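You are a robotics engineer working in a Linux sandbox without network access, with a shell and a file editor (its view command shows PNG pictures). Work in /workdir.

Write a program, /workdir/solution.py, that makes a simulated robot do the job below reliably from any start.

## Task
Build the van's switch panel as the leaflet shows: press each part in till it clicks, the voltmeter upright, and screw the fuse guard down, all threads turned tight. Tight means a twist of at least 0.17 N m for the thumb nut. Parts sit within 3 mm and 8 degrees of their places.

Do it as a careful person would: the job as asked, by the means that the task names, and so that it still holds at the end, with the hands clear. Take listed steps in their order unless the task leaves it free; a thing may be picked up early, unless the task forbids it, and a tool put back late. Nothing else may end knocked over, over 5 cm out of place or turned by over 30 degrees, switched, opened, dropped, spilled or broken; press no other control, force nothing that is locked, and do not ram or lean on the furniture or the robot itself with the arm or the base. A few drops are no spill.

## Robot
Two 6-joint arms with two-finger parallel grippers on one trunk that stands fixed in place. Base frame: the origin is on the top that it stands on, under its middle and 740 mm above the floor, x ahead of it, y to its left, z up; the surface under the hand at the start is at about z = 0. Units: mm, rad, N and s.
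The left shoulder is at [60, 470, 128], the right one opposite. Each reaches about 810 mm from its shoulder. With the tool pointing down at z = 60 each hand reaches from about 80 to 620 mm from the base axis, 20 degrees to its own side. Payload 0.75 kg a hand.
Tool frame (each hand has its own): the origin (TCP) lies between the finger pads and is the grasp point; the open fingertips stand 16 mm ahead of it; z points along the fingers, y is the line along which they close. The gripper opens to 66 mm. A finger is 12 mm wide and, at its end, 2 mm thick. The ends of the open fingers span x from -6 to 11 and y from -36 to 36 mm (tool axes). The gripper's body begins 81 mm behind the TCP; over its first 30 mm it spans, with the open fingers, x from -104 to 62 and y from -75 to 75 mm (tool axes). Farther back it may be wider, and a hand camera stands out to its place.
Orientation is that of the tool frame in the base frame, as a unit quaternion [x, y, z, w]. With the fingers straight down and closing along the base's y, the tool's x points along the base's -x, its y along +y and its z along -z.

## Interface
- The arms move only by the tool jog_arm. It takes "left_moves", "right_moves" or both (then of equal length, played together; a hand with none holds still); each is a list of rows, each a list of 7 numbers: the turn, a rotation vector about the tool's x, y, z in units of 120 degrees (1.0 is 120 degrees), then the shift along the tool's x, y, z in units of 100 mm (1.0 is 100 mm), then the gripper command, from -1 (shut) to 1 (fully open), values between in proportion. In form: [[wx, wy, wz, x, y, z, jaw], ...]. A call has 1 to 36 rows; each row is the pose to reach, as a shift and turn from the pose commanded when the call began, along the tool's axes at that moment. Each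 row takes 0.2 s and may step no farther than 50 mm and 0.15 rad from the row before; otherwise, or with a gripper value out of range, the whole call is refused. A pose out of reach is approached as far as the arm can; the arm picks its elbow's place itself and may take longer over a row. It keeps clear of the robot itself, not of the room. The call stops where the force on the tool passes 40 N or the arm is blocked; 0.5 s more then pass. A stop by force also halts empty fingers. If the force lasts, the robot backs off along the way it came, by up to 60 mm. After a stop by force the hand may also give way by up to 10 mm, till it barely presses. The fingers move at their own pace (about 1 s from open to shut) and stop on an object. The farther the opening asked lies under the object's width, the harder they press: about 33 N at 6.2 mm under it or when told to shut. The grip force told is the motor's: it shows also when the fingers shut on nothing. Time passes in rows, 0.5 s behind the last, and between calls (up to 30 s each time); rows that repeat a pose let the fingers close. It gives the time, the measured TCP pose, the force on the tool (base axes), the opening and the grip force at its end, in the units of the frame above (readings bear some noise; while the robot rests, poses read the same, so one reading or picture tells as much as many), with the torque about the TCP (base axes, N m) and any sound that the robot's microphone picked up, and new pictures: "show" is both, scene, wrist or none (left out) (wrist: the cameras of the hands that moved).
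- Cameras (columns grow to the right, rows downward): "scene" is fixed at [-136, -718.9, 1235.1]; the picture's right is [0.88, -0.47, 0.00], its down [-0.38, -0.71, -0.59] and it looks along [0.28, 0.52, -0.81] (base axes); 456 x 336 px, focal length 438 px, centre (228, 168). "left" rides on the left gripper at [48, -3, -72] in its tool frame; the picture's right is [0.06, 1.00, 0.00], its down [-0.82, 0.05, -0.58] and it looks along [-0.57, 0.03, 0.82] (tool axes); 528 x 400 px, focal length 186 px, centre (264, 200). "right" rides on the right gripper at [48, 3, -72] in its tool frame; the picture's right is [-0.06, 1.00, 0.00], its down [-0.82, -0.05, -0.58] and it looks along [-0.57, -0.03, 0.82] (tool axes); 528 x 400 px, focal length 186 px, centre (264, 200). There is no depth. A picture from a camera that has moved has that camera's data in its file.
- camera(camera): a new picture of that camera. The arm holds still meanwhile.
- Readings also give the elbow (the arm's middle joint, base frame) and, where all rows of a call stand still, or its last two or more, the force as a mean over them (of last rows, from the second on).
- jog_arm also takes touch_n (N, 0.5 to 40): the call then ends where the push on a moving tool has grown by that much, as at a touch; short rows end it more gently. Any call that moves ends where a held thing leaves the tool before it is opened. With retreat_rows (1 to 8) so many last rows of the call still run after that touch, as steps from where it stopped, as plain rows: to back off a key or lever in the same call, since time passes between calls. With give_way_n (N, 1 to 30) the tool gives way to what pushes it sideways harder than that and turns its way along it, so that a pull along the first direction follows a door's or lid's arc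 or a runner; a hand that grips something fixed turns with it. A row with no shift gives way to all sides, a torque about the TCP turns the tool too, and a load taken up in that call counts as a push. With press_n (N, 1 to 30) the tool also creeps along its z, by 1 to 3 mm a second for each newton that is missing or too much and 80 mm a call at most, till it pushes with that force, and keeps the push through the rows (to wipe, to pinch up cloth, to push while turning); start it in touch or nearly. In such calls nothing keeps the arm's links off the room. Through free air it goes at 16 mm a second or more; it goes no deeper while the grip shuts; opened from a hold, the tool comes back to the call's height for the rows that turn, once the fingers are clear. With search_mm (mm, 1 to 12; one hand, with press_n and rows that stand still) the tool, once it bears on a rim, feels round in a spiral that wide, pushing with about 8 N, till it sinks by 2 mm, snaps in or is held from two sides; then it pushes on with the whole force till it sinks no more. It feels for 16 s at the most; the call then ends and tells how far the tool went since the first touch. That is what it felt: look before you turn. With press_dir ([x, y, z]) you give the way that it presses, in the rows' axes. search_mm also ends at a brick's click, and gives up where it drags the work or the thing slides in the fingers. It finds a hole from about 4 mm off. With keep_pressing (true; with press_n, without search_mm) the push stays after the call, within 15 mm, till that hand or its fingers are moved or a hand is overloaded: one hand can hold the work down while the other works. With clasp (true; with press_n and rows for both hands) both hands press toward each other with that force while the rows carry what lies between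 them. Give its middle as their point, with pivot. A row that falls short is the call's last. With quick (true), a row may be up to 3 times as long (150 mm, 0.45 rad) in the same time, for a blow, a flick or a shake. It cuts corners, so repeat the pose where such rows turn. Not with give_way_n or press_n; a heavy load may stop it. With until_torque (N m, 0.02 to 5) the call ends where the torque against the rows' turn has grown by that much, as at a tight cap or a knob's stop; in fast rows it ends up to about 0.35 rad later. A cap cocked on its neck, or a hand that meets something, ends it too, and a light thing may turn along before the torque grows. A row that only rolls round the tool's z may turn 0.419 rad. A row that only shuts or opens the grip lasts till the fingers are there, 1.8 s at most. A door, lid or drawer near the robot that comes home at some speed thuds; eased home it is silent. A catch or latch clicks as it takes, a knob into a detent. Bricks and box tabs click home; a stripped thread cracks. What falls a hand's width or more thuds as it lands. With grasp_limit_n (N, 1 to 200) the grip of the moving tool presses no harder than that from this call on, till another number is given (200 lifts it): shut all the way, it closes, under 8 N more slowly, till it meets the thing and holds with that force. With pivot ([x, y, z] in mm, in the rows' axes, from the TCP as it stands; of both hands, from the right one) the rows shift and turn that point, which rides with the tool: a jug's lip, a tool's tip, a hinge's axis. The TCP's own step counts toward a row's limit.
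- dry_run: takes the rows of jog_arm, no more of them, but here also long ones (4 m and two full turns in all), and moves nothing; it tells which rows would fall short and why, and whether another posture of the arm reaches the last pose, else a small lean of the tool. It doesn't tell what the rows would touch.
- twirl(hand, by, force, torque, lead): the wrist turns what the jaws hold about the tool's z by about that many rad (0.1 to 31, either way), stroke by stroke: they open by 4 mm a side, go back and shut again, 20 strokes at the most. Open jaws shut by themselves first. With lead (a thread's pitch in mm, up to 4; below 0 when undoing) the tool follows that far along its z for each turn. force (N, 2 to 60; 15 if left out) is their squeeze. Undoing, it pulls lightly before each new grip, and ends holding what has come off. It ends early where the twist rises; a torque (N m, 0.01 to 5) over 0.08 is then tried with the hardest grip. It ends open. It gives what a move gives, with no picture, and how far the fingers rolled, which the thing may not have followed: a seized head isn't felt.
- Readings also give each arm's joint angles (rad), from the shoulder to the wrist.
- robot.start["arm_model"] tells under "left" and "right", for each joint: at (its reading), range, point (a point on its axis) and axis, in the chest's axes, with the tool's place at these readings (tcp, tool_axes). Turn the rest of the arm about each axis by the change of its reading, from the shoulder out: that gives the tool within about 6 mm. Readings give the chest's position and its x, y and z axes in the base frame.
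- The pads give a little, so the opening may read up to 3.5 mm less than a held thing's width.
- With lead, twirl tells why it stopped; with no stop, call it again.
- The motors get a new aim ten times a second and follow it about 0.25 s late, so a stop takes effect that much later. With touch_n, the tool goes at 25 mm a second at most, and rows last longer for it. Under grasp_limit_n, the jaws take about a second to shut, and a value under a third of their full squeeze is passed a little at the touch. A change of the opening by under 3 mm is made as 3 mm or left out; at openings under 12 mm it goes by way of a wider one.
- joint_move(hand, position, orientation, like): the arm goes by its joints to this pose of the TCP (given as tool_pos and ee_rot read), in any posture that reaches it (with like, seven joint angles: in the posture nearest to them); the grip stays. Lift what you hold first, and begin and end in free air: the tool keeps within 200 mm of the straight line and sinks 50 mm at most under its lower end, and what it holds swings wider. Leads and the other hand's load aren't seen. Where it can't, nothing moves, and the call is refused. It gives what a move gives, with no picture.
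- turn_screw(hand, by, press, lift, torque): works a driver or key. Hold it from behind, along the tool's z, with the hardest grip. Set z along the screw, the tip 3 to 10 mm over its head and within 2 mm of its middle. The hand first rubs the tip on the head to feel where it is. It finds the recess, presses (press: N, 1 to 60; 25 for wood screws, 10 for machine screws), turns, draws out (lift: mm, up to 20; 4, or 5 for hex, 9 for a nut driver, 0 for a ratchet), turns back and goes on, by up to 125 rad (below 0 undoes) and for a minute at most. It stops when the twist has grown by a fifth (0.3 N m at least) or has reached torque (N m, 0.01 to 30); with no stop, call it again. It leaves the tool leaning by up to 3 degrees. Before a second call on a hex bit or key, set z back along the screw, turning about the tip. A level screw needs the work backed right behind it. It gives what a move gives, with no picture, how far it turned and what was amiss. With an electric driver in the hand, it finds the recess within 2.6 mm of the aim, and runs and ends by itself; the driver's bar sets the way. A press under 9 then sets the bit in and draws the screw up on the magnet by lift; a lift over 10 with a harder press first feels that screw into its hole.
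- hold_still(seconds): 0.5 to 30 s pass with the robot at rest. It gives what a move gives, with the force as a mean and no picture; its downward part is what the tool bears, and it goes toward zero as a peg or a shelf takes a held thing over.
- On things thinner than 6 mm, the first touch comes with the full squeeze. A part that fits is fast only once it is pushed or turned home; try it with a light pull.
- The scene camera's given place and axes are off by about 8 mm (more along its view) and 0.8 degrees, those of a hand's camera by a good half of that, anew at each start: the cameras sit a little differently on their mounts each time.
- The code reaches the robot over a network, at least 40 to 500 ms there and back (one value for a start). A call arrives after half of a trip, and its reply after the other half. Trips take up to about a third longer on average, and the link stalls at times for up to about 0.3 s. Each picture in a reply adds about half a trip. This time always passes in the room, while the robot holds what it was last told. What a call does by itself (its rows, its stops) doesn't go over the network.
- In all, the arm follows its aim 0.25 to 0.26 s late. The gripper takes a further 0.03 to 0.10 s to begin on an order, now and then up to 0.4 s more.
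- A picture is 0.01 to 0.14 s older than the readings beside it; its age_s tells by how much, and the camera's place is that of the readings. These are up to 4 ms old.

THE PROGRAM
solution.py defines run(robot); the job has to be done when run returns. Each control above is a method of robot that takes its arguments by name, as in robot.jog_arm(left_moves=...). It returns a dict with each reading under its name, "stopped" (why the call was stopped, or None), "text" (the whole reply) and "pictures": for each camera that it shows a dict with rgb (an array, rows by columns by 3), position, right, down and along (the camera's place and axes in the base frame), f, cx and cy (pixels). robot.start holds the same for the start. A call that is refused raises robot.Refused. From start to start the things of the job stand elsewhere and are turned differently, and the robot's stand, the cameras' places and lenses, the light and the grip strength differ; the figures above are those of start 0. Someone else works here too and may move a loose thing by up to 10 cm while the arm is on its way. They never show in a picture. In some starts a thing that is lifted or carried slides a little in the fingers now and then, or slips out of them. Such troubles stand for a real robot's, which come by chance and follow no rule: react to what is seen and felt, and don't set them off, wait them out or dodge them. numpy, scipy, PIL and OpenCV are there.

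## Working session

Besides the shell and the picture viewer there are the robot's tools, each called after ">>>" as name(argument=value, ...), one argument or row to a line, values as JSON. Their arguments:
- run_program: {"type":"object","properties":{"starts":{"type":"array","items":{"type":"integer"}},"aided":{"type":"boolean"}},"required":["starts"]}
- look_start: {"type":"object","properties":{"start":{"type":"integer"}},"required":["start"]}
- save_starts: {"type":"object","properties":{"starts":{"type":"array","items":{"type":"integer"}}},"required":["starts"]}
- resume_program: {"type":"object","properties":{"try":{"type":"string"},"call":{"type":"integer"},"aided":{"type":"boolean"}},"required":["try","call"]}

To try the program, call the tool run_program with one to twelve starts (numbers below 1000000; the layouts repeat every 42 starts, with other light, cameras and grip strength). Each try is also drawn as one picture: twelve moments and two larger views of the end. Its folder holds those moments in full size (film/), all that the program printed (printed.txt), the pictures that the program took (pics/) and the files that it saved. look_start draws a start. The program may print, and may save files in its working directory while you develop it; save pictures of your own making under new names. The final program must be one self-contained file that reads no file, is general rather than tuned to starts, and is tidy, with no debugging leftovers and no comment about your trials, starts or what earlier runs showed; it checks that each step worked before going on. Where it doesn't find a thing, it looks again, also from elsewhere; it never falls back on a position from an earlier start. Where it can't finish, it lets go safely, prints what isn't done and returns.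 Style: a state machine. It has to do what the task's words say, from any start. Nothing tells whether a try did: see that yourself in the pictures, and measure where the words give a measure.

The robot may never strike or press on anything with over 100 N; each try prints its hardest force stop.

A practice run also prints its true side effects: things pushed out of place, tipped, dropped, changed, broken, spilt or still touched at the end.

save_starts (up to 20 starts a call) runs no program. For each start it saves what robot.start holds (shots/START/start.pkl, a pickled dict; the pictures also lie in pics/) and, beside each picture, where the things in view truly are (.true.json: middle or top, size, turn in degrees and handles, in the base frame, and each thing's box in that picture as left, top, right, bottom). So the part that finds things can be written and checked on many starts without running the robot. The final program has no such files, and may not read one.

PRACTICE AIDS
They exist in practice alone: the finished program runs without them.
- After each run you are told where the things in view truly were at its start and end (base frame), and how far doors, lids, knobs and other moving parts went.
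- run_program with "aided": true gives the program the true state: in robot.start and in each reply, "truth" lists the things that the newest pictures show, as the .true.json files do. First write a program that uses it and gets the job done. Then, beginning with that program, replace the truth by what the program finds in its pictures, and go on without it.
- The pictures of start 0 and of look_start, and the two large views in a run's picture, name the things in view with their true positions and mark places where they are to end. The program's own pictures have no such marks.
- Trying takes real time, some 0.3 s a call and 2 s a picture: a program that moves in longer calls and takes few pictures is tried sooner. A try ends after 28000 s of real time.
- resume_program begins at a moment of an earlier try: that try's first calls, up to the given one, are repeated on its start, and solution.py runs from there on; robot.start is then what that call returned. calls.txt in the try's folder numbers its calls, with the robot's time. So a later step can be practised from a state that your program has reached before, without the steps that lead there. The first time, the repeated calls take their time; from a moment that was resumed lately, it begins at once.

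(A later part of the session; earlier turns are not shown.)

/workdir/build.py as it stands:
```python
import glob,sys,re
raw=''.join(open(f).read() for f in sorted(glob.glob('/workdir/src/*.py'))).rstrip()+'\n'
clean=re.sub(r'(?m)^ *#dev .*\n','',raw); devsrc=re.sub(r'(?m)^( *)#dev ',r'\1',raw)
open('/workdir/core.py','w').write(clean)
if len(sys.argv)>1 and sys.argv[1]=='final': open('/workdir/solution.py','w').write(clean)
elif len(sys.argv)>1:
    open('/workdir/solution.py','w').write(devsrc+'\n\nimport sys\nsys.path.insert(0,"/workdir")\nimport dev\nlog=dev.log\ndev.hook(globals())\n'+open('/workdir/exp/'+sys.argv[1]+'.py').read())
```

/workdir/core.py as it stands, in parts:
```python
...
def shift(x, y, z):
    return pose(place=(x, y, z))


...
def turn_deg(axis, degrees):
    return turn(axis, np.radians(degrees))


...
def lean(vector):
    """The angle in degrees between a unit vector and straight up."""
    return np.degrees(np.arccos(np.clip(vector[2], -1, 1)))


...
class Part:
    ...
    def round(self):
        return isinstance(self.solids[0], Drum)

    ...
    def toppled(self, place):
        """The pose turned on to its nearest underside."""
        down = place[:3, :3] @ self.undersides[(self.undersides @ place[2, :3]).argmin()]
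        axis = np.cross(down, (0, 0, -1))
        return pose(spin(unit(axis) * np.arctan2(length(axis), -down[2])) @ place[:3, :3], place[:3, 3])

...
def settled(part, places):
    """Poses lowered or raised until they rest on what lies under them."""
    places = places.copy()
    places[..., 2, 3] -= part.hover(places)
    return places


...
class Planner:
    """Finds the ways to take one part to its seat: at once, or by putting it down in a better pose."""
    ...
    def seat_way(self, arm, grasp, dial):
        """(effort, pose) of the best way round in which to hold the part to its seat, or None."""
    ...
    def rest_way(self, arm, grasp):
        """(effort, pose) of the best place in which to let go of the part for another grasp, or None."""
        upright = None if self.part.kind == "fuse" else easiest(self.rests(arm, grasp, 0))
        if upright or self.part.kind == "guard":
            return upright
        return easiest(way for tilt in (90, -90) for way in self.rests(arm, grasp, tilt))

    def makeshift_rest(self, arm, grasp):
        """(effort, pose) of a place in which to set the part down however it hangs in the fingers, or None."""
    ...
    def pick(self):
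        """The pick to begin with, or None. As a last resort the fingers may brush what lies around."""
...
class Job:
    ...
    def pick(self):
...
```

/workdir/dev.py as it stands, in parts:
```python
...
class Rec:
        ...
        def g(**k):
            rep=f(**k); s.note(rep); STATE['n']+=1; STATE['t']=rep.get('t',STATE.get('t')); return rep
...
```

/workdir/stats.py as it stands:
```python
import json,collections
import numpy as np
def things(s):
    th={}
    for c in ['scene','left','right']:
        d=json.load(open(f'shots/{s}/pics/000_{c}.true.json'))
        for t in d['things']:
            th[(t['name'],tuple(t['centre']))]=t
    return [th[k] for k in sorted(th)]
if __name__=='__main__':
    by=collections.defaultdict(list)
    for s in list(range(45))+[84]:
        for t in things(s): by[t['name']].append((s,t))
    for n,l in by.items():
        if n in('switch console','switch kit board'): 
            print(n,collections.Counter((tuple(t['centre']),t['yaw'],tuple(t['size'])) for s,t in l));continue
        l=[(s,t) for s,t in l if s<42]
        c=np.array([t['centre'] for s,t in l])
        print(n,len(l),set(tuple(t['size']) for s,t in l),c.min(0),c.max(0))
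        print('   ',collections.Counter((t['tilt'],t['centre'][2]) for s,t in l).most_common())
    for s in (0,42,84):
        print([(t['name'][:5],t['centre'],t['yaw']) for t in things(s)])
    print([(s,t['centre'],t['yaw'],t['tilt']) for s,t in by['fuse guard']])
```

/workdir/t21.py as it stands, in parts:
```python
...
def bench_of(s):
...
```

```bash
cd /workdir && cat > t85.py <<'EOF'
import os; os.environ['OMP_NUM_THREADS']='1'
from t21 import *
import t21
def one(a):
    s,name,spot,tilt=a
    t21.rng=rng=np.random.default_rng(s)
    b,arms,cy=bench_of(s)
    for p in b.parts:
        if p.name==name: break
        p.place=p.seat; p.done=True
    p.place=settled(p,shift(*spot,30)@turn_deg(2,rng.uniform(0,360))@turn_deg(0,tilt)); p.tumbled=True
    t=time.time(); txt=f'{s} {p.name}({lean(p.place[:3,2]):.0f})'
    for step in range(6):
        if p.name=='voltmeter': p.dial=rng.uniform(0,360) if lean(p.place[:3,2])<20 and p.dial is None else p.dial
        pl=Planner(arms,b,p); r=pl.pick()
        if r is None: txt+=f' NOPICK'; break
        c,arm,g,al,p.dial=r
        if p.name=='voltmeter' and p.dial is None and step: p.dial=rng.uniform(0,360)
        w=pl.seat_way(arm,g,p.dial) if p.name!='voltmeter' or p.dial is not None else None; w2=(pl.rest_way(arm,g) or pl.makeshift_rest(arm,g)) if not w or w[0]>5 else None
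        txt+=f" {arm.name[0]}{g.tilt:.0f}/{lean(-(al@g.tool)[:3,2]):.0f}{'' if g.square else 'M'}"
        if w and (not w2 or w[0]<w2[0]): txt+=f'>{c:.1f}'; break
        p.place=settled(p,p.toppled(w2[1])); txt+=f'@{p.place[0,3]:.0f},{p.place[1,3]:.0f}({lean(p.place[:3,2]):.0f})'
    return txt+f' {time.time()-t:.0f}s'
if __name__=='__main__':
    from multiprocessing import Pool
    with Pool(2) as P:
        for s in P.imap(one,[(s,n,sp,180) for s,sp in ((1,(-112,-180)),(2,(-112,120))) for n in ('knob','left nut','right nut','charger','voltmeter','blue rocker')]): print(s,flush=True)
EOF
timeout 550 python3 t85.py
```

```text
1 knob(180) r150/30@-195,-40(90) l45/45@-112,-60(0) r0/0>0.0 41s
1 left nut(180) r180/0M@-112,-240(180) r142/38M@-195,-40(90) l60/30@-112,0(0) l0/0>0.0 50s
1 right nut(180) r180/0M@-112,-240(180) r142/38M@-195,-40(90) l60/30@-112,0(0) r0/0>0.0 42s
1 charger(180) r135/45@-195,-40(80) r45/35@-112,-180(0) r0/0>0.0 36s
1 voltmeter(180) r135/45@-195,-40(80) r45/35@-112,-180(0) r0/0>0.0 37s
1 blue rocker(180) r180/0M@-112,-120(180) r135/45@-50,-290(85) r37/48>2.3 8s
2 knob(180) l150/30@-195,40(90) r45/45@-112,-240(0) r0/0>0.0 33s
2 left nut(180) l142/38M@-195,-40(90) r45/45@-112,60(0) l0/0>0.0 36s
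2 right nut(180) l142/38M@-195,-40(90) r45/45@-112,-240(0) r0/0>0.0 37s
2 charger(180) l135/45@-195,-40(80) r45/35@-112,-240(0) r0/0>0.0 32s
2 voltmeter(180) l135/45@-195,-40(80) r45/35@-112,-240(0) r0/0>0.0 31s
2 blue rocker(180) l135/45@-50,225(85) l37/48>2.2 3s
```

```bash
cd /workdir && python3 - <<'EOF'
from stats import things
import collections
for nm in ('thumb nut','dimmer knob','voltmeter','charging module','outlet module','fuse guard','rocker module','blade fuse'):
    c=collections.Counter(); L=collections.defaultdict(list)
    for s in range(42):
        for t in things(s):
            if t['name']==nm: k=int(round(t['tilt']/10)*10); c[k]+=1; L[k].append(s)
    print(nm,sorted(c.items()), {k:v for k,v in L.items() if len(v)<7})
EOF
for r in runs/041* runs/029*; do awk -v r=$(basename $r) '/^==/{st=$0} /^close/ && st ~ /nut/ {print r, $0}' $r/log.txt 2>/dev/null| sed -E 's/\[[^]]*\]//g' | awk '{printf "%s q%s fit %s truth %s | ", $1, $5, $6, $NF} END {print ""}'; done
```

```text
thumb nut [(0, 68), (20, 7), (40, 4), (50, 3), (90, 2)] {50: [0, 1, 11], 40: [8, 18, 29, 33], 90: [10, 30]}
dimmer knob [(0, 30), (20, 1), (30, 8), (90, 3)] {90: [1, 11, 17], 20: [34]}
voltmeter [(0, 29), (80, 13)] {}
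charging module [(0, 33), (80, 8)] {}
outlet module [(0, 33), (80, 8)] {}
fuse guard [(0, 40), (10, 1)] {10: [36]}
rocker module [(0, 2), (60, 6), (70, 6), (80, 144), (90, 1), (100, 4), (110, 4)] {110: [0, 6, 14, 18], 60: [0, 2, 19, 28, 29, 36], 100: [5, 18, 31, 38], 70: [8, 19, 19, 36, 39, 40], 90: [10], 0: [16, 40]}
blade fuse [(60, 1), (90, 151), (100, 1), (110, 1), (120, 5), (130, 1), (180, 2)] {120: [3, 3, 4, 23, 23], 180: [4, 23], 110: [8], 60: [38], 130: [38], 100: [40]}
041_start102 q0.72 fit 5 truth 0 | 041_start102 q fit  truth 25 | 041_start102 q0.72 fit 2 truth 0 | 041_start102 q fit  truth 25 | 041_start102 q0.67 fit 1 truth 0 | 041_start102 q0.77 fit 26 truth 24 | 041_start102 q fit  truth 25 | 041_start102 q0.76 fit 2 truth 0 | 041_start102 q fit  truth 25 | 
041_start106 q0.72 fit 8 truth 0 | 041_start106 q fit  truth 25 | 041_start106 q0.63 fit 3 truth 0 | 041_start106 q fit  truth 25 | 041_start106 q0.71 fit 3 truth 0 | 041_start106 q fit  truth 25 | 
041_start107 q0.86 fit 0 truth 0 | 041_start107 q fit  truth 25 | 041_start107 q0.70 fit 3 truth 0 | 041_start107 q fit  truth 25 | 041_start107 q0.84 fit 0 truth 0 | 041_start107 q0.81 fit 1 truth 0 | 041_start107 q fit  truth 25 | 041_start107 q0.75 fit 1 truth 0 | 

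041_start93 q0.79 fit 0 truth 0 | 041_start93 q fit  truth 25 | 041_start93 q0.75 fit 1 truth 0 | 041_start93 q fit  truth 25 | 041_start93 q0.67 fit 1 truth 0 | 041_start93 q0.73 fit 1 truth 0 | 041_start93 q fit  truth 25 | 
041_start95 q0.82 fit 1 truth 0 | 041_start95 q fit  truth 25 | 041_start95 q0.72 fit 1 truth 0 | 041_start95 q fit  truth 25 | 041_start95 q0.84 fit 43 truth 43 | 041_start95 q fit  truth 25 | 041_start95 q0.84 fit 45 truth 44 | 041_start95 q fit  truth 25 | 041_start95 q0.83 fit 1 truth 0 | 041_start95 q fit  truth 25 | 

041_start97 q0.81 fit 4 truth 0 | 041_start97 q fit  truth 25 | 041_start97 q0.69 fit 3 truth 0 | 041_start97 q fit  truth 25 | 041_start97 q0.80 fit 2 truth 0 | 041_start97 q fit  truth 25 | 
041_start98 q0.78 fit 0 truth 0 | 041_start98 q fit  truth 25 | 041_start98 q0.83 fit 2 truth 0 | 041_start98 q fit  truth 25 | 041_start98 q0.81 fit 1 truth 0 | 041_start98 q fit  truth 25 | 
041_start99 q0.75 fit 1 truth 0 | 041_start99 q fit  truth 25 | 041_start99 q0.72 fit 2 truth 0 | 041_start99 q fit  truth 25 | 041_start99 q0.74 fit 1 truth 0 | 041_start99 q0.78 fit 2 truth 0 | 041_start99 q fit  truth 25 | 

029_start47 q0.74 fit 1 truth 0 | 029_start47 q fit  truth 25 | 029_start47 q0.72 fit 2 truth 0 | 029_start47 q fit  truth 25 | 029_start47 q0.63 fit 2 truth 0 | 029_start47 q fit  truth 25 | 029_start47 q0.74 fit 6 truth 0 | 029_start47 q fit  truth 25 | 029_start47 q0.74 fit 4 truth 0 | 029_start47 q fit  truth 25 | 029_start47 q0.71 fit 1 truth 0 | 
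029_start48 q0.73 fit 1 truth 0 | 029_start48 q fit  truth 25 | 029_start48 q0.65 fit 5 truth 0 | 029_start48 q fit  truth 25 | 029_start48 q0.76 fit 0 truth 0 | 029_start48 q0.74 fit 5 truth 0 | 029_start48 q fit  truth 25 | 

029_start58 q0.69 fit 1 truth 0 | 029_start58 q fit  truth 25 | 029_start58 q0.62 fit 1 truth 0 | 029_start58 q fit  truth 25 | 029_start58 q0.79 fit 1 truth 0 | 029_start58 q fit  truth 25 | 
029_start62 q0.80 fit 1 truth 0 | 029_start62 q fit  truth 25 | 029_start62 q0.74 fit 2 truth 0 | 029_start62 q fit  truth 25 | 029_start62 q0.76 fit 2 truth 0 | 029_start62 q fit  truth 25 | 
029_start63 q0.81 fit 1 truth 0 | 029_start63 q fit  truth 25 | 029_start63 q0.75 fit 1 truth 0 | 029_start63 q fit  truth 25 | 029_start63 q0.72 fit 1 truth 0 | 029_start63 q fit  truth 25 | 
029_start69 q0.78 fit 1 truth 0 | 029_start69 q fit  truth 25 | 029_start69 q0.77 fit 1 truth 0 | 029_start69 q fit  truth 25 | 029_start69 q0.81 fit 25 truth 24 | 029_start69 q fit  truth 25 | 029_start69 q0.74 fit 1 truth 0 | 
029_start7 q0.81 fit 0 truth 0 | 029_start7 q fit  truth 25 | 029_start7 q0.69 fit 0 truth 0 | 029_start7 q fit  truth 25 | 029_start7 q0.80 fit 22 truth 21 | 029_start7 q fit  truth 25 | 
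029_start70 q0.75 fit 0 truth 0 | 029_start70 q fit  truth 25 | 029_start70 q0.67 fit 1 truth 0 | 029_start70 q fit  truth 25 | 029_start70 q0.77 fit 3 truth 0 | 029_start70 q fit  truth 25 | 

029_start77 q0.81 fit 1 truth 0 | 029_start77 q fit  truth 25 | 029_start77 q0.78 fit 2 truth 0 | 029_start77 q fit  truth 25 | 029_start77 q0.68 fit 1 truth 0 | 029_start77 q0.77 fit 2 truth 0 | 029_start77 q fit  truth 25 | 
```

```bash
cd /workdir && python3 build.py final && python3 -c "import solution" && grep -c "dev" solution.py; grep -n "dev" solution.py | head; cp -r src src_v8; free -m
```

```text
0
               total        used        free      shared  buff/cache   available
Mem:            3984         432        3352          13         470        3552
Swap:              0           0           0
```

>>> run_program(
  starts=[108,109,114,115,116,118,120,121,123,125],
)

```text
start 108: the program ran to its end; ended at 2286 s after 977 calls; force stops 0; side effects: none; picture: runs/042_start108/film.png
truly, at the start (base frame, mm): fuse guard middle [422.0, -382.0, 18.0], turned 87.0 degrees; rocker module middle [366.0, 240.0, 21.0], turned 180.0 degrees; rocker module middle [389.0, 369.0, 21.0], turned -103.0 degrees; rocker module middle [298.0, 179.0, 21.0], turned 117.0 degrees; rocker module middle [199.0, 141.0, 21.0], turned -136.0 degrees; blade fuse middle [194.0, 195.0, 12.0], turned 141.0 degrees; blade fuse middle [420.0, 324.0, 12.0], turned -81.0 degrees; blade fuse middle [247.0, 174.0, 12.0], turned 126.0 degrees; blade fuse middle [445.0, 309.0, 12.0], turned 129.0 degrees; voltmeter middle [197.0, -46.0, 26.0], turned -27.0 degrees; charging module middle [294.0, -376.0, 26.0], turned 5.0 degrees; outlet module middle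 [193.0, 34.0, 26.0], turned -12.0 degrees; dimmer knob middle [230.0, -144.0, 17.0], turned -5.0 degrees; thumb nut middle [181.0, -139.0, 9.0], turned -109.0 degrees; thumb nut middle [345.0, -336.0, 16.0], turned -45.0 degrees; switch console middle [340.0, -20.0, 45.0], turned -90.0 degrees
truly, at the end (base frame, mm): fuse guard middle [238.0, 15.0, 18.0], turned 87.0 degrees; rocker module middle [373.0, 87.0, 48.0], turned 90.0 degrees; rocker module middle [373.0, 48.0, 48.0], turned 90.0 degrees; rocker module middle [373.0, 9.0, 48.0], turned 90.0 degrees; rocker module middle [373.0, -30.0, 48.0], turned 90.0 degrees; blade fuse middle [293.0, 88.0, 56.0], turned 90.0 degrees; blade fuse middle [293.0, 49.0, 56.0], turned 90.0 degrees; voltmeter middle [373.0, -99.0, 46.0], turned -89.0 degrees; charging module middle [373.0, -151.0, 46.0], turned 13.0 degrees; outlet module middle [299.0, -151.0, 46.0], turned -144.0 degrees; dimmer knob middle [299.0, -106.0, 64.0], turned -86.0 degrees; thumb nut middle [293.0, -62.0, 77.0], turned 107.0 degrees; thumb nut middle [293.0, 119.0, 77.0], turned -39.0 degrees; orange t-shirt middle [398.0, -757.0, 32.0], its own corners (two of the hem, then the upper outer ends) [[337.0, -761.0, 2.0], [390.0, -755.0, 1.0], [431.0, -858.0, 1.0], [347.0, -682.0, 1.0]], the middle of its top edge [481.0, -766.0, 3.0], 18% lying open
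The panel is built.

start 109: the program ran to its end; ended at 2583 s after 1223 calls; force stops 0; side effects: none; picture: runs/042_start109/film.png
truly, at the start (base frame, mm): fuse guard middle [406.0, -401.0, 18.0], turned 107.0 degrees; rocker module middle [459.0, 204.0, 21.0], turned 45.0 degrees; rocker module middle [222.0, 85.0, 21.0], turned 122.0 degrees; rocker module middle [226.0, -125.0, 21.0], turned 25.0 degrees; rocker module middle [245.0, 219.0, 21.0], turned 133.0 degrees; blade fuse middle [179.0, 342.0, 3.0], turned -36.0 degrees; blade fuse middle [396.0, 297.0, 12.0], turned 45.0 degrees; blade fuse middle [446.0, 276.0, 12.0], turned 109.0 degrees; blade fuse middle [301.0, 197.0, 12.0], turned -90.0 degrees; voltmeter middle [235.0, -534.0, 16.0], turned -170.0 degrees; charging module middle [285.0, -431.0, 26.0], turned 65.0 degrees; outlet module middle [321.0, -489.0, 26.0], turned 17.0 degrees; dimmer knob middle [199.0, -68.0, 17.0], turned -34.0 degrees; thumb nut middle [289.0, -303.0, 16.0], turned -25.0 degrees; thumb nut middle [179.0, -268.0, 9.0], turned -127.0 degrees; switch console middle [340.0, -70.0, 45.0], turned -90.0 degrees
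truly, at the end (base frame, mm): fuse guard middle [293.0, -21.0, 62.0], turned 90.0 degrees; rocker module middle [373.0, 38.0, 48.0], turned 90.0 degrees; rocker module middle [373.0, -1.0, 48.0], turned 90.0 degrees; rocker module middle [373.0, -40.0, 48.0], turned -89.0 degrees; rocker module middle [373.0, -79.0, 48.0], turned 90.0 degrees; blade fuse middle [293.0, 38.0, 56.0], turned 90.0 degrees; voltmeter middle [373.0, -148.0, 46.0], turned -89.0 degrees; charging module middle [373.0, -200.0, 46.0], turned 147.0 degrees; outlet module middle [299.0, -200.0, 46.0], turned 4.0 degrees; dimmer knob middle [299.0, -155.0, 64.0], turned -132.0 degrees; thumb nut middle [293.0, 70.0, 77.0], turned -102.0 degrees; thumb nut middle [293.0, -111.0, 77.0], turned -112.0 degrees; orange t-shirt middle [398.0, -807.0, 32.0], its own corners (two of the hem, then the upper outer ends) [[337.0, -811.0, 2.0], [390.0, -805.0, 1.0], [431.0, -908.0, 1.0], [347.0, -732.0, 1.0]], the middle of its top edge [481.0, -816.0, 3.0], 18% lying open
orange fuse: the left arm was stopped: stopped in row 2 (left hand): the held thing left the tool; the commanded pose is now the measured one
left nut: the left arm was stopped: stopped in row 1 (left hand): the held thing left the tool; the commanded pose is now the measured one
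right nut: the right arm was stopped: stopped in row 1 (right hand): the held thing left the tool; the commanded pose is now the measured one
The panel is built.

start 114: the program ran to its end; ended at 2699 s after 1114 calls; force stops 0; side effects: none; picture: runs/042_start114/film.png
truly, at the start (base frame, mm): fuse guard middle [473.0, -307.0, 18.0], turned 153.0 degrees; rocker module middle [228.0, 151.0, 21.0], turned -16.0 degrees; rocker module middle [424.0, 347.0, 21.0], turned -31.0 degrees; rocker module middle [388.0, 260.0, 21.0], turned -87.0 degrees; rocker module middle [222.0, 274.0, 21.0], turned -165.0 degrees; blade fuse middle [299.0, 373.0, 12.0], turned -109.0 degrees; blade fuse middle [264.0, 234.0, 12.0], turned -32.0 degrees; blade fuse middle [320.0, 459.0, 12.0], turned -91.0 degrees; blade fuse middle [401.0, 295.0, 12.0], turned 128.0 degrees; voltmeter middle [191.0, -332.0, 26.0], turned 69.0 degrees; charging module middle [293.0, -350.0, 26.0], turned -82.0 degrees; outlet module middle [151.0, -125.0, 16.0], turned 131.0 degrees; dimmer knob middle [209.0, -265.0, 17.0], turned -104.0 degrees; thumb nut middle [358.0, -413.0, 12.0], turned 178.0 degrees; thumb nut middle [330.0, -252.0, 16.0], turned 94.0 degrees; switch console middle [340.0, 30.0, 45.0], turned -90.0 degrees
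truly, at the end (base frame, mm): fuse guard middle [294.0, 78.0, 62.0], turned -90.0 degrees; rocker module middle [373.0, 137.0, 48.0], turned 89.0 degrees; rocker module middle [373.0, 98.0, 48.0], turned 90.0 degrees; rocker module middle [373.0, 20.0, 48.0], turned 90.0 degrees; blade fuse middle [293.0, 137.0, 56.0], turned 89.0 degrees; blade fuse middle [293.0, 98.0, 56.0], turned 90.0 degrees; voltmeter middle [374.0, -49.0, 46.0], turned -89.0 degrees; charging module middle [374.0, -101.0, 46.0], turned -56.0 degrees; outlet module middle [300.0, -101.0, 46.0], turned 56.0 degrees; dimmer knob middle [300.0, -56.0, 64.0], turned -96.0 degrees; thumb nut middle [294.0, -12.0, 77.0], turned -92.0 degrees; thumb nut middle [293.0, 169.0, 77.0], turned 76.0 degrees; orange t-shirt middle [399.0, -707.0, 32.0], its own corners (two of the hem, then the upper outer ends) [[337.0, -711.0, 2.0], [390.0, -705.0, 1.0], [432.0, -808.0, 1.0], [348.0, -632.0, 1.0]], the middle of its top edge [481.0, -716.0, 3.0], 18% lying open
brown fuse: it did not click home
blue fuse: it did not click home
The panel is built.

start 115: the program ran to its end; ended at 2271 s after 1073 calls; force stops 0; side effects: none; picture: runs/042_start115/film.png
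truly, at the start (base frame, mm): fuse guard middle [478.0, -324.0, 17.0], turned 167.0 degrees; rocker module middle [388.0, 311.0, 21.0], turned -9.0 degrees; rocker module middle [315.0, 469.0, 18.0], turned 80.0 degrees; rocker module middle [176.0, 98.0, 17.0], turned 160.0 degrees; rocker module middle [256.0, 270.0, 21.0], turned 11.0 degrees; blade fuse middle [379.0, 437.0, 12.0], turned -41.0 degrees; blade fuse middle [203.0, 215.0, 12.0], turned -58.0 degrees; blade fuse middle [213.0, 304.0, 12.0], turned -12.0 degrees; voltmeter middle [198.0, -71.0, 26.0], turned 86.0 degrees; charging module middle [232.0, -202.0, 26.0], turned 17.0 degrees; outlet module middle [465.0, -245.0, 26.0], turned 120.0 degrees; dimmer knob middle [373.0, -394.0, 17.0], turned 80.0 degrees; thumb nut middle [315.0, -395.0, 16.0], turned -127.0 degrees; thumb nut middle [410.0, -243.0, 16.0], turned 83.0 degrees; switch console middle [340.0, 30.0, 45.0], turned -90.0 degrees; switch kit board middle [330.0, 30.0, 11.0], turned -90.0 degrees
truly, at the end (base frame, mm): fuse guard middle [293.0, 78.0, 62.0], turned -90.0 degrees; rocker module middle [373.0, 137.0, 48.0], turned 90.0 degrees; rocker module middle [373.0, 98.0, 48.0], turned 90.0 degrees; rocker module middle [374.0, 59.0, 48.0], turned 90.0 degrees; rocker module middle [374.0, 20.0, 48.0], turned 89.0 degrees; blade fuse middle [294.0, 137.0, 56.0], turned 89.0 degrees; blade fuse middle [294.0, 99.0, 56.0], turned 90.0 degrees; voltmeter middle [373.0, -49.0, 46.0], turned -87.0 degrees; charging module middle [373.0, -101.0, 46.0], turned 131.0 degrees; outlet module middle [299.0, -101.0, 46.0], turned 93.0 degrees; dimmer knob middle [299.0, -56.0, 64.0], turned -102.0 degrees; thumb nut middle [294.0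, 169.0, 77.0], turned 155.0 degrees; thumb nut middle [293.0, -12.0, 77.0], turned 12.0 degrees; orange t-shirt middle [398.0, -707.0, 32.0], its own corners (two of the hem, then the upper outer ends) [[337.0, -711.0, 2.0], [390.0, -705.0, 1.0], [431.0, -808.0, 1.0], [347.0, -632.0, 1.0]], the middle of its top edge [481.0, -716.0, 3.0], 18% lying open
red fuse: it did not click home
brown fuse: it does not lie as it did
brown fuse: it is not where it was seen
The panel is built.

start 116: the program ran to its end; ended at 2251 s after 1022 calls; force stops 0; side effects: none; picture: runs/042_start116/film.png
truly, at the start (base frame, mm): fuse guard middle [456.0, -267.0, 18.0], turned -175.0 degrees; rocker module middle [214.0, 167.0, 21.0], turned 75.0 degrees; rocker module middle [306.0, 320.0, 21.0], turned 166.0 degrees; rocker module middle [396.0, 383.0, 21.0], turned -105.0 degrees; rocker module middle [460.0, 224.0, 21.0], turned 30.0 degrees; blade fuse middle [176.0, 343.0, 3.0], turned -158.0 degrees; blade fuse middle [387.0, 239.0, 12.0], turned -40.0 degrees; blade fuse middle [450.0, 266.0, 12.0], turned -154.0 degrees; blade fuse middle [301.0, 231.0, 12.0], turned -60.0 degrees; voltmeter middle [214.0, -290.0, 26.0], turned 45.0 degrees; charging module middle [197.0, -393.0, 26.0], turned -114.0 degrees; outlet module middle [460.0, -369.0, 26.0], turned 73.0 degrees; dimmer knob middle [182.0, -38.0, 13.0], turned 43.0 degrees; thumb nut middle [391.0, -461.0, 9.0], turned -104.0 degrees; thumb nut middle [234.0, -206.0, 16.0], turned 57.0 degrees; switch console middle [340.0, -20.0, 45.0], turned -90.0 degrees
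truly, at the end (base frame, mm): fuse guard middle [293.0, 28.0, 62.0], turned -90.0 degrees; rocker module middle [373.0, 87.0, 48.0], turned 90.0 degrees; rocker module middle [373.0, 48.0, 48.0], turned 90.0 degrees; rocker module middle [373.0, 9.0, 48.0], turned 90.0 degrees; rocker module middle [373.0, -30.0, 48.0], turned 90.0 degrees; blade fuse middle [293.0, 87.0, 56.0], turned 90.0 degrees; blade fuse middle [293.0, 48.0, 56.0], turned 90.0 degrees; voltmeter middle [373.0, -99.0, 46.0], turned -88.0 degrees; charging module middle [373.0, -151.0, 46.0], turned -71.0 degrees; outlet module middle [299.0, -151.0, 46.0], turned 144.0 degrees; dimmer knob middle [299.0, -106.0, 64.0], turned 130.0 degrees; thumb nut middle [293.0, 119.0, 77.0], turned 64.0 degrees; thumb nut middle [293.0, -62.0, 77.0], turned -158.0 degrees; orange t-shirt middle [398.0, -757.0, 32.0], its own corners (two of the hem, then the upper outer ends) [[337.0, -761.0, 2.0], [390.0, -755.0, 1.0], [431.0, -858.0, 1.0], [347.0, -682.0, 1.0]], the middle of its top edge [481.0, -766.0, 3.0], 18% lying open
truly, parts that move: label printer cover turns from 0 (shut) to 110 (open) degrees: -0 at the start, -0 to -0 on the way, -0 at the end
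red rocker: it has shifted in the fingers
orange fuse: the left arm was stopped: stopped in row 6 (left hand): the held thing left the tool; the commanded pose is now the measured one
blue fuse: it did not click home
The panel is built.

start 118: the program ran to its end; ended at 2627 s after 1202 calls; force stops 0; side effects: none; picture: runs/042_start118/film.png
truly, at the start (base frame, mm): fuse guard middle [405.0, -330.0, 18.0], turned -88.0 degrees; rocker module middle [311.0, 421.0, 18.0], turned 78.0 degrees; rocker module middle [426.0, 395.0, 21.0], turned 165.0 degrees; rocker module middle [201.0, 101.0, 21.0], turned 148.0 degrees; rocker module middle [383.0, 311.0, 21.0], turned 119.0 degrees; blade fuse middle [236.0, 314.0, 12.0], turned 116.0 degrees; blade fuse middle [218.0, -62.0, 12.0], turned 100.0 degrees; blade fuse middle [268.0, 301.0, 12.0], turned 0.0 degrees; blade fuse middle [462.0, 207.0, 12.0], turned -33.0 degrees; voltmeter middle [191.0, -317.0, 26.0], turned -36.0 degrees; charging module middle [350.0, -478.0, 17.0], turned 16.0 degrees; outlet module middle [333.0, -252.0, 26.0], turned -125.0 degrees; dimmer knob middle [178.0, -143.0, 12.0], turned 153.0 degrees; thumb nut middle [317.0, -395.0, 16.0], turned -27.0 degrees; thumb nut middle [481.0, -343.0, 9.0], turned 45.0 degrees; switch console middle [340.0, -20.0, 45.0], turned -90.0 degrees
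truly, at the end (base frame, mm): fuse guard middle [294.0, 28.0, 62.0], turned 90.0 degrees; rocker module middle [373.0, 87.0, 48.0], turned 90.0 degrees; rocker module middle [373.0, 48.0, 48.0], turned 90.0 degrees; rocker module middle [373.0, 9.0, 48.0], turned -89.0 degrees; rocker module middle [373.0, -30.0, 48.0], turned 90.0 degrees; blade fuse middle [293.0, 87.0, 56.0], turned 90.0 degrees; blade fuse middle [293.0, 48.0, 56.0], turned 90.0 degrees; voltmeter middle [373.0, -99.0, 46.0], turned -88.0 degrees; charging module middle [373.0, -151.0, 46.0], turned 121.0 degrees; outlet module middle [299.0, -151.0, 46.0], turned -98.0 degrees; dimmer knob middle [299.0, -106.0, 64.0], turned 68.0 degrees; thumb nut middle [293.0, -62.0, 77.0], turned 155.0 degrees; thumb nut middle [293.0, 119.0, 78.0], turned -31.0 degrees; orange t-shirt middle [399.0, -757.0, 32.0], its own corners (two of the hem, then the upper outer ends) [[337.0, -761.0, 2.0], [390.0, -755.0, 1.0], [432.0, -858.0, 1.0], [348.0, -682.0, 1.0]], the middle of its top edge [481.0, -766.0, 3.0], 18% lying open
orange fuse: it does not lie as it did
orange fuse: it is not where it was seen
right nut: the right arm was stopped: stopped in row 1 (right hand): the held thing left the tool; the commanded pose is now the measured one
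The panel is built.

start 120: the program ran to its end; ended at 2512 s after 1128 calls; force stops 0; side effects: none; picture: runs/042_start120/film.png
truly, at the start (base frame, mm): fuse guard middle [480.0, -349.0, 17.0], turned -66.0 degrees; rocker module middle [225.0, 109.0, 21.0], turned -37.0 degrees; rocker module middle [180.0, 240.0, 18.0], turned -165.0 degrees; rocker module middle [179.0, -2.0, 17.0], turned -163.0 degrees; rocker module middle [219.0, 355.0, 21.0], turned 65.0 degrees; blade fuse middle [308.0, 336.0, 12.0], turned -173.0 degrees; blade fuse middle [285.0, 257.0, 12.0], turned 134.0 degrees; blade fuse middle [453.0, 231.0, 12.0], turned 144.0 degrees; blade fuse middle [389.0, 278.0, 12.0], turned 20.0 degrees; voltmeter middle [229.0, -195.0, 26.0], turned 180.0 degrees; charging module middle [251.0, -309.0, 26.0], turned 10.0 degrees; outlet module middle [202.0, -248.0, 26.0], turned 167.0 degrees; dimmer knob middle [181.0, -361.0, 13.0], turned -32.0 degrees; thumb nut middle [350.0, -256.0, 16.0], turned -144.0 degrees; thumb nut middle [331.0, -440.0, 16.0], turned 65.0 degrees; orange t-shirt middle [399.0, -757.0, 32.0], its own corners (two of the hem, then the upper outer ends) [[337.0, -761.0, 2.0], [390.0, -755.0, 1.0], [432.0, -858.0, 1.0], [348.0, -682.0, 1.0]], the middle of its top edge [481.0, -766.0, 3.0], 18% lying open
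truly, at the end (base frame, mm): fuse guard middle [293.0, 29.0, 62.0], turned 90.0 degrees; rocker module middle [373.0, 87.0, 48.0], turned 89.0 degrees; rocker module middle [373.0, 48.0, 48.0], turned 89.0 degrees; rocker module middle [373.0, 9.0, 48.0], turned -90.0 degrees; rocker module middle [373.0, -30.0, 48.0], turned 90.0 degrees; blade fuse middle [293.0, 87.0, 56.0], turned 90.0 degrees; blade fuse middle [293.0, 48.0, 56.0], turned 90.0 degrees; voltmeter middle [373.0, -99.0, 46.0], turned -89.0 degrees; charging module middle [373.0, -151.0, 46.0], turned 34.0 degrees; outlet module middle [299.0, -151.0, 46.0], turned -156.0 degrees; dimmer knob middle [299.0, -106.0, 64.0], turned 128.0 degrees; thumb nut middle [293.0, 119.0, 77.0], turned 76.0 degrees; thumb nut middle [293.0, -62.0, 77.0], turned -74.0 degrees; orange t-shirt middle [399.0, -757.0, 32.0], its own corners (two of the hem, then the upper outer ends) [[337.0, -761.0, 2.0], [390.0, -755.0, 1.0], [432.0, -858.0, 1.0], [348.0, -682.0, 1.0]], the middle of its top edge [481.0, -766.0, 3.0], 18% lying open
yellow rocker: it has shifted in the fingers
blue rocker: it does not lie as it did
green rocker: the fingers met something on their way
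green rocker: the right arm does not reach there
guard: it is not where it was seen
guard: it is not where it was seen
left nut: the thread has not taken it
right nut: the right arm was stopped: stopped in row 1 (right hand): the held thing left the tool; the commanded pose is now the measured one
The panel is built.

start 121: the program ran to its end; ended at 2405 s after 1106 calls; force stops 0; side effects: none; picture: runs/042_start121/film.png
truly, at the start (base frame, mm): fuse guard middle [360.0, -345.0, 18.0], turned -96.0 degrees; rocker module middle [413.0, 314.0, 21.0], turned -61.0 degrees; rocker module middle [298.0, 349.0, 21.0], turned 48.0 degrees; rocker module middle [277.0, 244.0, 21.0], turned 89.0 degrees; rocker module middle [234.0, 199.0, 21.0], turned 83.0 degrees; blade fuse middle [239.0, 74.0, 12.0], turned 17.0 degrees; blade fuse middle [453.0, 259.0, 12.0], turned 35.0 degrees; blade fuse middle [243.0, 160.0, 12.0], turned 45.0 degrees; blade fuse middle [291.0, 194.0, 12.0], turned 44.0 degrees; voltmeter middle [212.0, 2.0, 26.0], turned -138.0 degrees; charging module middle [279.0, -381.0, 26.0], turned 155.0 degrees; outlet module middle [461.0, -318.0, 26.0], turned 62.0 degrees; dimmer knob middle [191.0, -135.0, 17.0], turned -117.0 degrees; thumb nut middle [262.0, -258.0, 16.0], turned -161.0 degrees; thumb nut middle [202.0, -219.0, 16.0], turned 150.0 degrees; switch console middle [340.0, -20.0, 45.0], turned -90.0 degrees
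truly, at the end (base frame, mm): fuse guard middle [293.0, 28.0, 62.0], turned -90.0 degrees; rocker module middle [373.0, 87.0, 48.0], turned 90.0 degrees; rocker module middle [373.0, 48.0, 48.0], turned 90.0 degrees; rocker module middle [373.0, 9.0, 48.0], turned 90.0 degrees; rocker module middle [373.0, -30.0, 48.0], turned 91.0 degrees; blade fuse middle [293.0, 87.0, 56.0], turned 89.0 degrees; blade fuse middle [293.0, 48.0, 56.0], turned 89.0 degrees; voltmeter middle [373.0, -99.0, 46.0], turned -91.0 degrees; charging module middle [373.0, -151.0, 46.0], turned -160.0 degrees; outlet module middle [299.0, -151.0, 46.0], turned 9.0 degrees; dimmer knob middle [299.0, -106.0, 64.0], turned 165.0 degrees; thumb nut middle [293.0, 119.0, 77.0], turned 180.0 degrees; thumb nut middle [293.0, -62.0, 77.0], turned -76.0 degrees; orange t-shirt middle [398.0, -757.0, 32.0], its own corners (two of the hem, then the upper outer ends) [[337.0, -761.0, 2.0], [390.0, -755.0, 1.0], [431.0, -858.0, 1.0], [347.0, -682.0, 1.0]], the middle of its top edge [481.0, -766.0, 3.0], 18% lying open
red rocker: it is not where it was seen
The panel is built.

start 123: the program ran to its end; ended at 2430 s after 1132 calls; force stops 0; side effects: none; picture: runs/042_start123/film.png
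truly, at the start (base frame, mm): fuse guard middle [461.0, -403.0, 18.0], turned 176.0 degrees; rocker module middle [174.0, 348.0, 15.0], turned 177.0 degrees; rocker module middle [220.0, 76.0, 21.0], turned 73.0 degrees; rocker module middle [294.0, 185.0, 21.0], turned -132.0 degrees; rocker module middle [410.0, 233.0, 21.0], turned -163.0 degrees; blade fuse middle [373.0, 167.0, 12.0], turned -165.0 degrees; blade fuse middle [368.0, 242.0, 12.0], turned 28.0 degrees; blade fuse middle [241.0, -3.0, 12.0], turned -172.0 degrees; voltmeter middle [192.0, -372.0, 26.0], turned -144.0 degrees; charging module middle [209.0, -442.0, 26.0], turned 46.0 degrees; outlet module middle [269.0, -430.0, 26.0], turned 82.0 degrees; dimmer knob middle [236.0, -128.0, 17.0], turned 158.0 degrees; thumb nut middle [338.0, -489.0, 16.0], turned 157.0 degrees; switch console middle [340.0, -70.0, 45.0], turned -90.0 degrees; switch kit board middle [330.0, -70.0, 11.0], turned -90.0 degrees; switch panel leaflet middle [594.0, -82.0, 133.0], turned -87.0 degrees
truly, at the end (base frame, mm): fuse guard middle [293.0, -22.0, 62.0], turned -90.0 degrees; rocker module middle [373.0, 37.0, 48.0], turned 89.0 degrees; rocker module middle [373.0, -2.0, 48.0], turned 90.0 degrees; rocker module middle [373.0, -41.0, 48.0], turned 90.0 degrees; rocker module middle [373.0, -80.0, 49.0], turned 90.0 degrees; blade fuse middle [293.0, 37.0, 56.0], turned 89.0 degrees; blade fuse middle [293.0, -2.0, 56.0], turned 90.0 degrees; voltmeter middle [373.0, -149.0, 46.0], turned -91.0 degrees; charging module middle [373.0, -201.0, 46.0], turned 125.0 degrees; outlet module middle [299.0, -201.0, 46.0], turned -87.0 degrees; dimmer knob middle [299.0, -156.0, 64.0], turned 57.0 degrees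; thumb nut middle [293.0, -112.0, 77.0], turned -45.0 degrees; thumb nut middle [293.0, 69.0, 77.0], turned 108.0 degrees; orange t-shirt middle [398.0, -807.0, 32.0], its own corners (two of the hem, then the upper outer ends) [[337.0, -811.0, 2.0], [390.0, -805.0, 1.0], [431.0, -908.0, 1.0], [347.0, -732.0, 1.0]], the middle of its top edge [481.0, -816.0, 3.0], 18% lying open
blue fuse: the right arm was stopped: stopped in row 2 (right hand): the held thing left the tool; the commanded pose is now the measured one
right nut: the right arm was stopped: stopped in row 1 (right hand): the held thing left the tool; the commanded pose is now the measured one
The panel is built.

start 125: the program ran to its end; ended at 2680 s after 1249 calls; force stops 0; side effects: none; picture: runs/042_start125/film.png
truly, at the start (base frame, mm): fuse guard middle [466.0, -319.0, 18.0], turned -159.0 degrees; rocker module middle [200.0, -2.0, 21.0], turned -140.0 degrees; rocker module middle [206.0, 363.0, 21.0], turned 70.0 degrees; rocker module middle [408.0, 314.0, 21.0], turned -96.0 degrees; rocker module middle [306.0, 382.0, 21.0], turned -57.0 degrees; blade fuse middle [182.0, 226.0, 7.0], turned -2.0 degrees; blade fuse middle [457.0, 211.0, 12.0], turned 85.0 degrees; blade fuse middle [311.0, 284.0, 12.0], turned 41.0 degrees; blade fuse middle [401.0, 380.0, 12.0], turned -172.0 degrees; voltmeter middle [225.0, -201.0, 26.0], turned -74.0 degrees; charging module middle [312.0, -307.0, 26.0], turned 158.0 degrees; outlet module middle [151.0, -308.0, 16.0], turned -79.0 degrees; dimmer knob middle [441.0, -400.0, 17.0], turned 120.0 degrees; thumb nut middle [204.0, -112.0, 16.0], turned -97.0 degrees; thumb nut middle [249.0, -255.0, 16.0], turned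 -121.0 degrees; switch console middle [340.0, -20.0, 45.0], turned -90.0 degrees
truly, at the end (base frame, mm): fuse guard middle [293.0, 29.0, 62.0], turned -90.0 degrees; rocker module middle [373.0, 88.0, 48.0], turned 90.0 degrees; rocker module middle [373.0, 49.0, 48.0], turned 90.0 degrees; rocker module middle [373.0, 10.0, 48.0], turned 90.0 degrees; rocker module middle [373.0, -29.0, 48.0], turned 90.0 degrees; blade fuse middle [293.0, 88.0, 56.0], turned 89.0 degrees; blade fuse middle [293.0, 49.0, 56.0], turned 90.0 degrees; voltmeter middle [373.0, -98.0, 46.0], turned -89.0 degrees; charging module middle [373.0, -150.0, 46.0], turned -33.0 degrees; outlet module middle [299.0, -150.0, 46.0], turned 46.0 degrees; dimmer knob middle [299.0, -105.0, 64.0], turned -30.0 degrees; thumb nut middle [293.0, 120.0, 77.0], turned 155.0 degrees; thumb nut middle [293.0, -61.0, 77.0], turned -94.0 degrees; orange t-shirt middle [398.0, -757.0, 32.0], its own corners (two of the hem, then the upper outer ends) [[337.0, -761.0, 2.0], [390.0, -755.0, 1.0], [431.0, -858.0, 1.0], [347.0, -682.0, 1.0]], the middle of its top edge [481.0, -766.0, 3.0], 18% lying open
orange fuse: the fingers did not close on it
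orange fuse: the fingers did not close on it
orange fuse: the fingers did not close on it
The panel is built.
```

```bash
cd /workdir; ls runs/042_start108 runs/042_start108/film; ls runs/042_start108/pics | wc -l; cat runs/042_start108/printed.txt; head -5 runs/042_start108/calls.txt | cut -c1-250; ls runs/042_start108/pics | tail -50
```

```text
runs/042_start108:
calls.txt
film
film.png
pics
printed.txt
solution.py

runs/042_start108/film:
00_0s.png
01_58s.png
02_123s.png
03_207s.png
04_355s.png
05_556s.png
06_773s.png
07_1005s.png
08_1248s.png
09_1535s.png
10_1892s.png
11_2286s.png
338
The panel is built.
1 2.0 s joint_move
2 4.0 s joint_move
3 7.9 s jog_arm
4 11.4 s jog_arm
5 16.4 s jog_arm
753_right.json
753_right.png
754_right.json
754_right.png
755_right.json
755_right.png
758_right.json
758_right.png
765_right.json
765_right.png
768_right.json
768_right.png
779_right.json
779_right.png
781_right.json
781_right.png
782_right.json
782_right.png
783_right.json
783_right.png
787_right.json
787_right.png
796_right.json
796_right.png
798_right.json
798_right.png
805_right.json
805_right.png
806_right.json
806_right.png
808_right.json
808_right.png
813_left.json
813_left.png
825_left.json
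825_left.png
830_left.json
830_left.png
933_right.json
933_right.png
934_right.json
934_right.png
935_right.json
935_right.png
939_right.json
939_right.png
951_right.json
951_right.png
955_right.json
955_right.png
```

View /workdir/runs/042_start108/film.png

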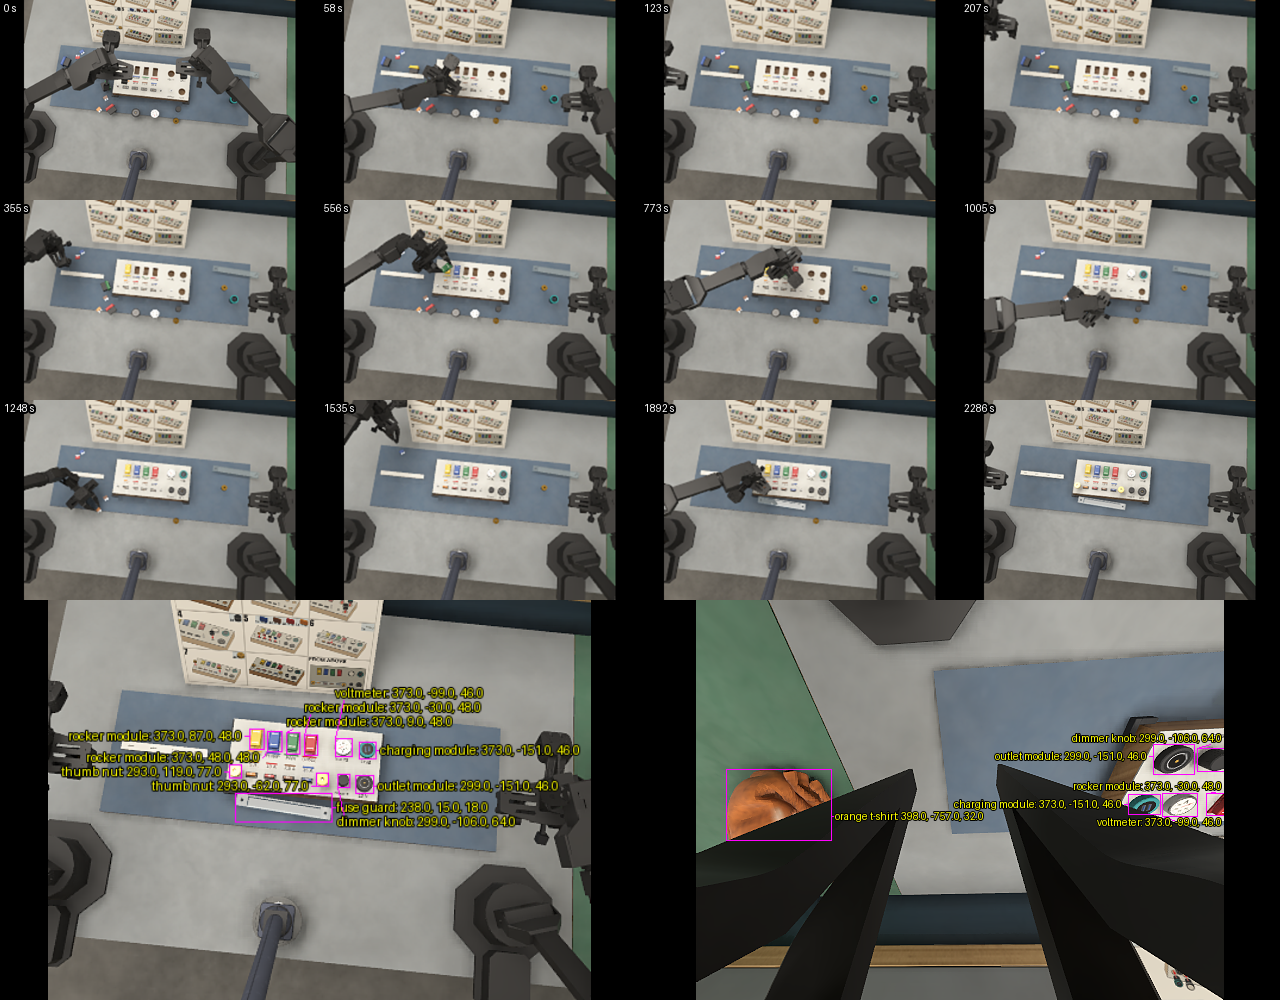

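```bash
cd /workdir && cat sheet.py | head -30; ls runs/042_start108/pics/*.png | sed 's/.*\///' | tail -32 | tr '\n' ' '; sed -n 735,815p runs/042_start108/calls.txt | awk '{printf "%s:%s:%s ", $1,$2,$4}'; cat runs/042_start108/pics/765_right.json | head -30
```

```text
import cv2,sys,numpy as np
def sheet(files,cols,out,scale=1.0,labels=None,interp=cv2.INTER_AREA):
    ims=[]
    for i,f in enumerate(files):
        im=cv2.imread(f) if isinstance(f,str) else f.copy()
        if scale!=1: im=cv2.resize(im,None,fx=scale,fy=scale,interpolation=interp if scale<1 else cv2.INTER_CUBIC)
        lab=labels[i] if labels else (f[-28:] if isinstance(f,str) else str(i))
        cv2.putText(im,str(lab),(3,14),cv2.FONT_HERSHEY_SIMPLEX,0.45,(0,0,0),3);cv2.putText(im,str(lab),(3,14),cv2.FONT_HERSHEY_SIMPLEX,0.45,(0,255,255),1)
        ims.append(im)
    h=max(i.shape[0] for i in ims);w=max(i.shape[1] for i in ims)
    rows=(len(ims)+cols-1)//cols
    S=np.zeros((rows*h,cols*w,3),np.uint8)
    for i,im in enumerate(ims): S[i//cols*h:i//cols*h+im.shape[0],i%cols*w:i%cols*w+im.shape[1]]=im
    cv2.imwrite(out,S)
if __name__=='__main__':
    sheet(sys.argv[4:],int(sys.argv[1]),sys.argv[3],float(sys.argv[2]))
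699_left.png 700_left.png 701_left.png 706_left.png 718_left.png 721_left.png 733_left.png 753_right.png 754_right.png 755_right.png 758_right.png 765_right.png 768_right.png 779_right.png 781_right.png 782_right.png 783_right.png 787_right.png 796_right.png 798_right.png 805_right.png 806_right.png 808_right.png 813_left.png 825_left.png 830_left.png 933_right.png 934_right.png 935_right.png 939_right.png 951_right.png 955_right.png 735:1732.1:camera 736:1743.7:jog_arm 737:1743.9:camera 738:1746.2:jog_arm 739:1747.3:jog_arm 740:1748.7:jog_arm 741:1750.8:jog_arm 742:1751.8:joint_move 743:1754.2:jog_arm 744:1757.2:jog_arm 745:1762.4:jog_arm 746:1770.7:jog_arm 747:1773.7:jog_arm 748:1780.0:jog_arm 749:1781.6:jog_arm 750:1789.6:jog_arm 751:1791.6:jog_arm 752:1791.8:camera 753:1793.2:jog_arm 754:1794.4:jog_arm 755:1795.7:jog_arm 756:1796.8:jog_arm 757:1798.0:jog_arm 758:1800.1:jog_arm 759:1801.3:jog_arm 760:1803.3:jog_arm 761:1804.6:jog_arm 762:1806.8:jog_arm 763:1807.1:camera 764:1815.8:jog_arm 765:1823.8:jog_arm 766:1825.0:jog_arm 767:1826.6:jog_arm 768:1826.8:camera 769:1828.3:jog_arm 770:1829.6:jog_arm 771:1830.8:jog_arm 772:1832.0:jog_arm 773:1833.1:jog_arm 774:1834.5:jog_arm 775:1835.7:jog_arm 776:1837.0:jog_arm 777:1838.2:jog_arm 778:1839.5:jog_arm 779:1847.5:jog_arm 780:1850.1:jog_arm 781:1851.5:jog_arm 782:1852.5:jog_arm 783:1853.9:jog_arm 784:1856.1:jog_arm 785:1857.1:joint_move 786:1858.3:jog_arm 787:1866.4:jog_arm 788:1874.4:jog_arm 789:1876.2:jog_arm 790:1877.2:jog_arm 791:1878.4:jog_arm 792:1879.4:jog_arm 793:1881.6:jog_arm 794:1884.0:jog_arm 795:1885.2:jog_arm 796:1891.6:jog_arm 797:1892.6:jog_arm 798:1894.0:jog_arm 799:1897.5:jog_arm 800:1898.7:jog_arm 801:1899.9:jog_arm 802:1901.1:jog_arm 803:1902.3:jog_arm 804:1903.5:jog_arm 805:1905.5:jog_arm 806:1906.6:jog_arm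 807:1913.4:jog_arm 808:1914.4:jog_arm 809:1915.8:jog_arm 810:1919.4:jog_arm 811:1920.6:jog_arm 812:1921.7:jog_arm 813:1922.9:jog_arm 814:1924.1:jog_arm 815:1925.3:jog_arm {"position": [412.8, -444.3, 128.9], "right": [-0.975, 0.2192, 0.0372], "down": [0.1961, 0.7696, 0.6077], "along": [0.1046, 0.5998, -0.7933], "f": 186.3, "cx": 264.0, "cy": 200.0, "age_s": 0.042}
```

```bash
cd /workdir && P=runs/042_start108/pics; python3 sheet.py 4 0.75 view/a.png $P/753_right.png $P/758_right.png $P/765_right.png $P/768_right.png $P/779_right.png $P/781_right.png $P/782_right.png $P/783_right.png $P/787_right.png $P/796_right.png $P/798_right.png $P/805_right.png
```

```text
(no output)
```

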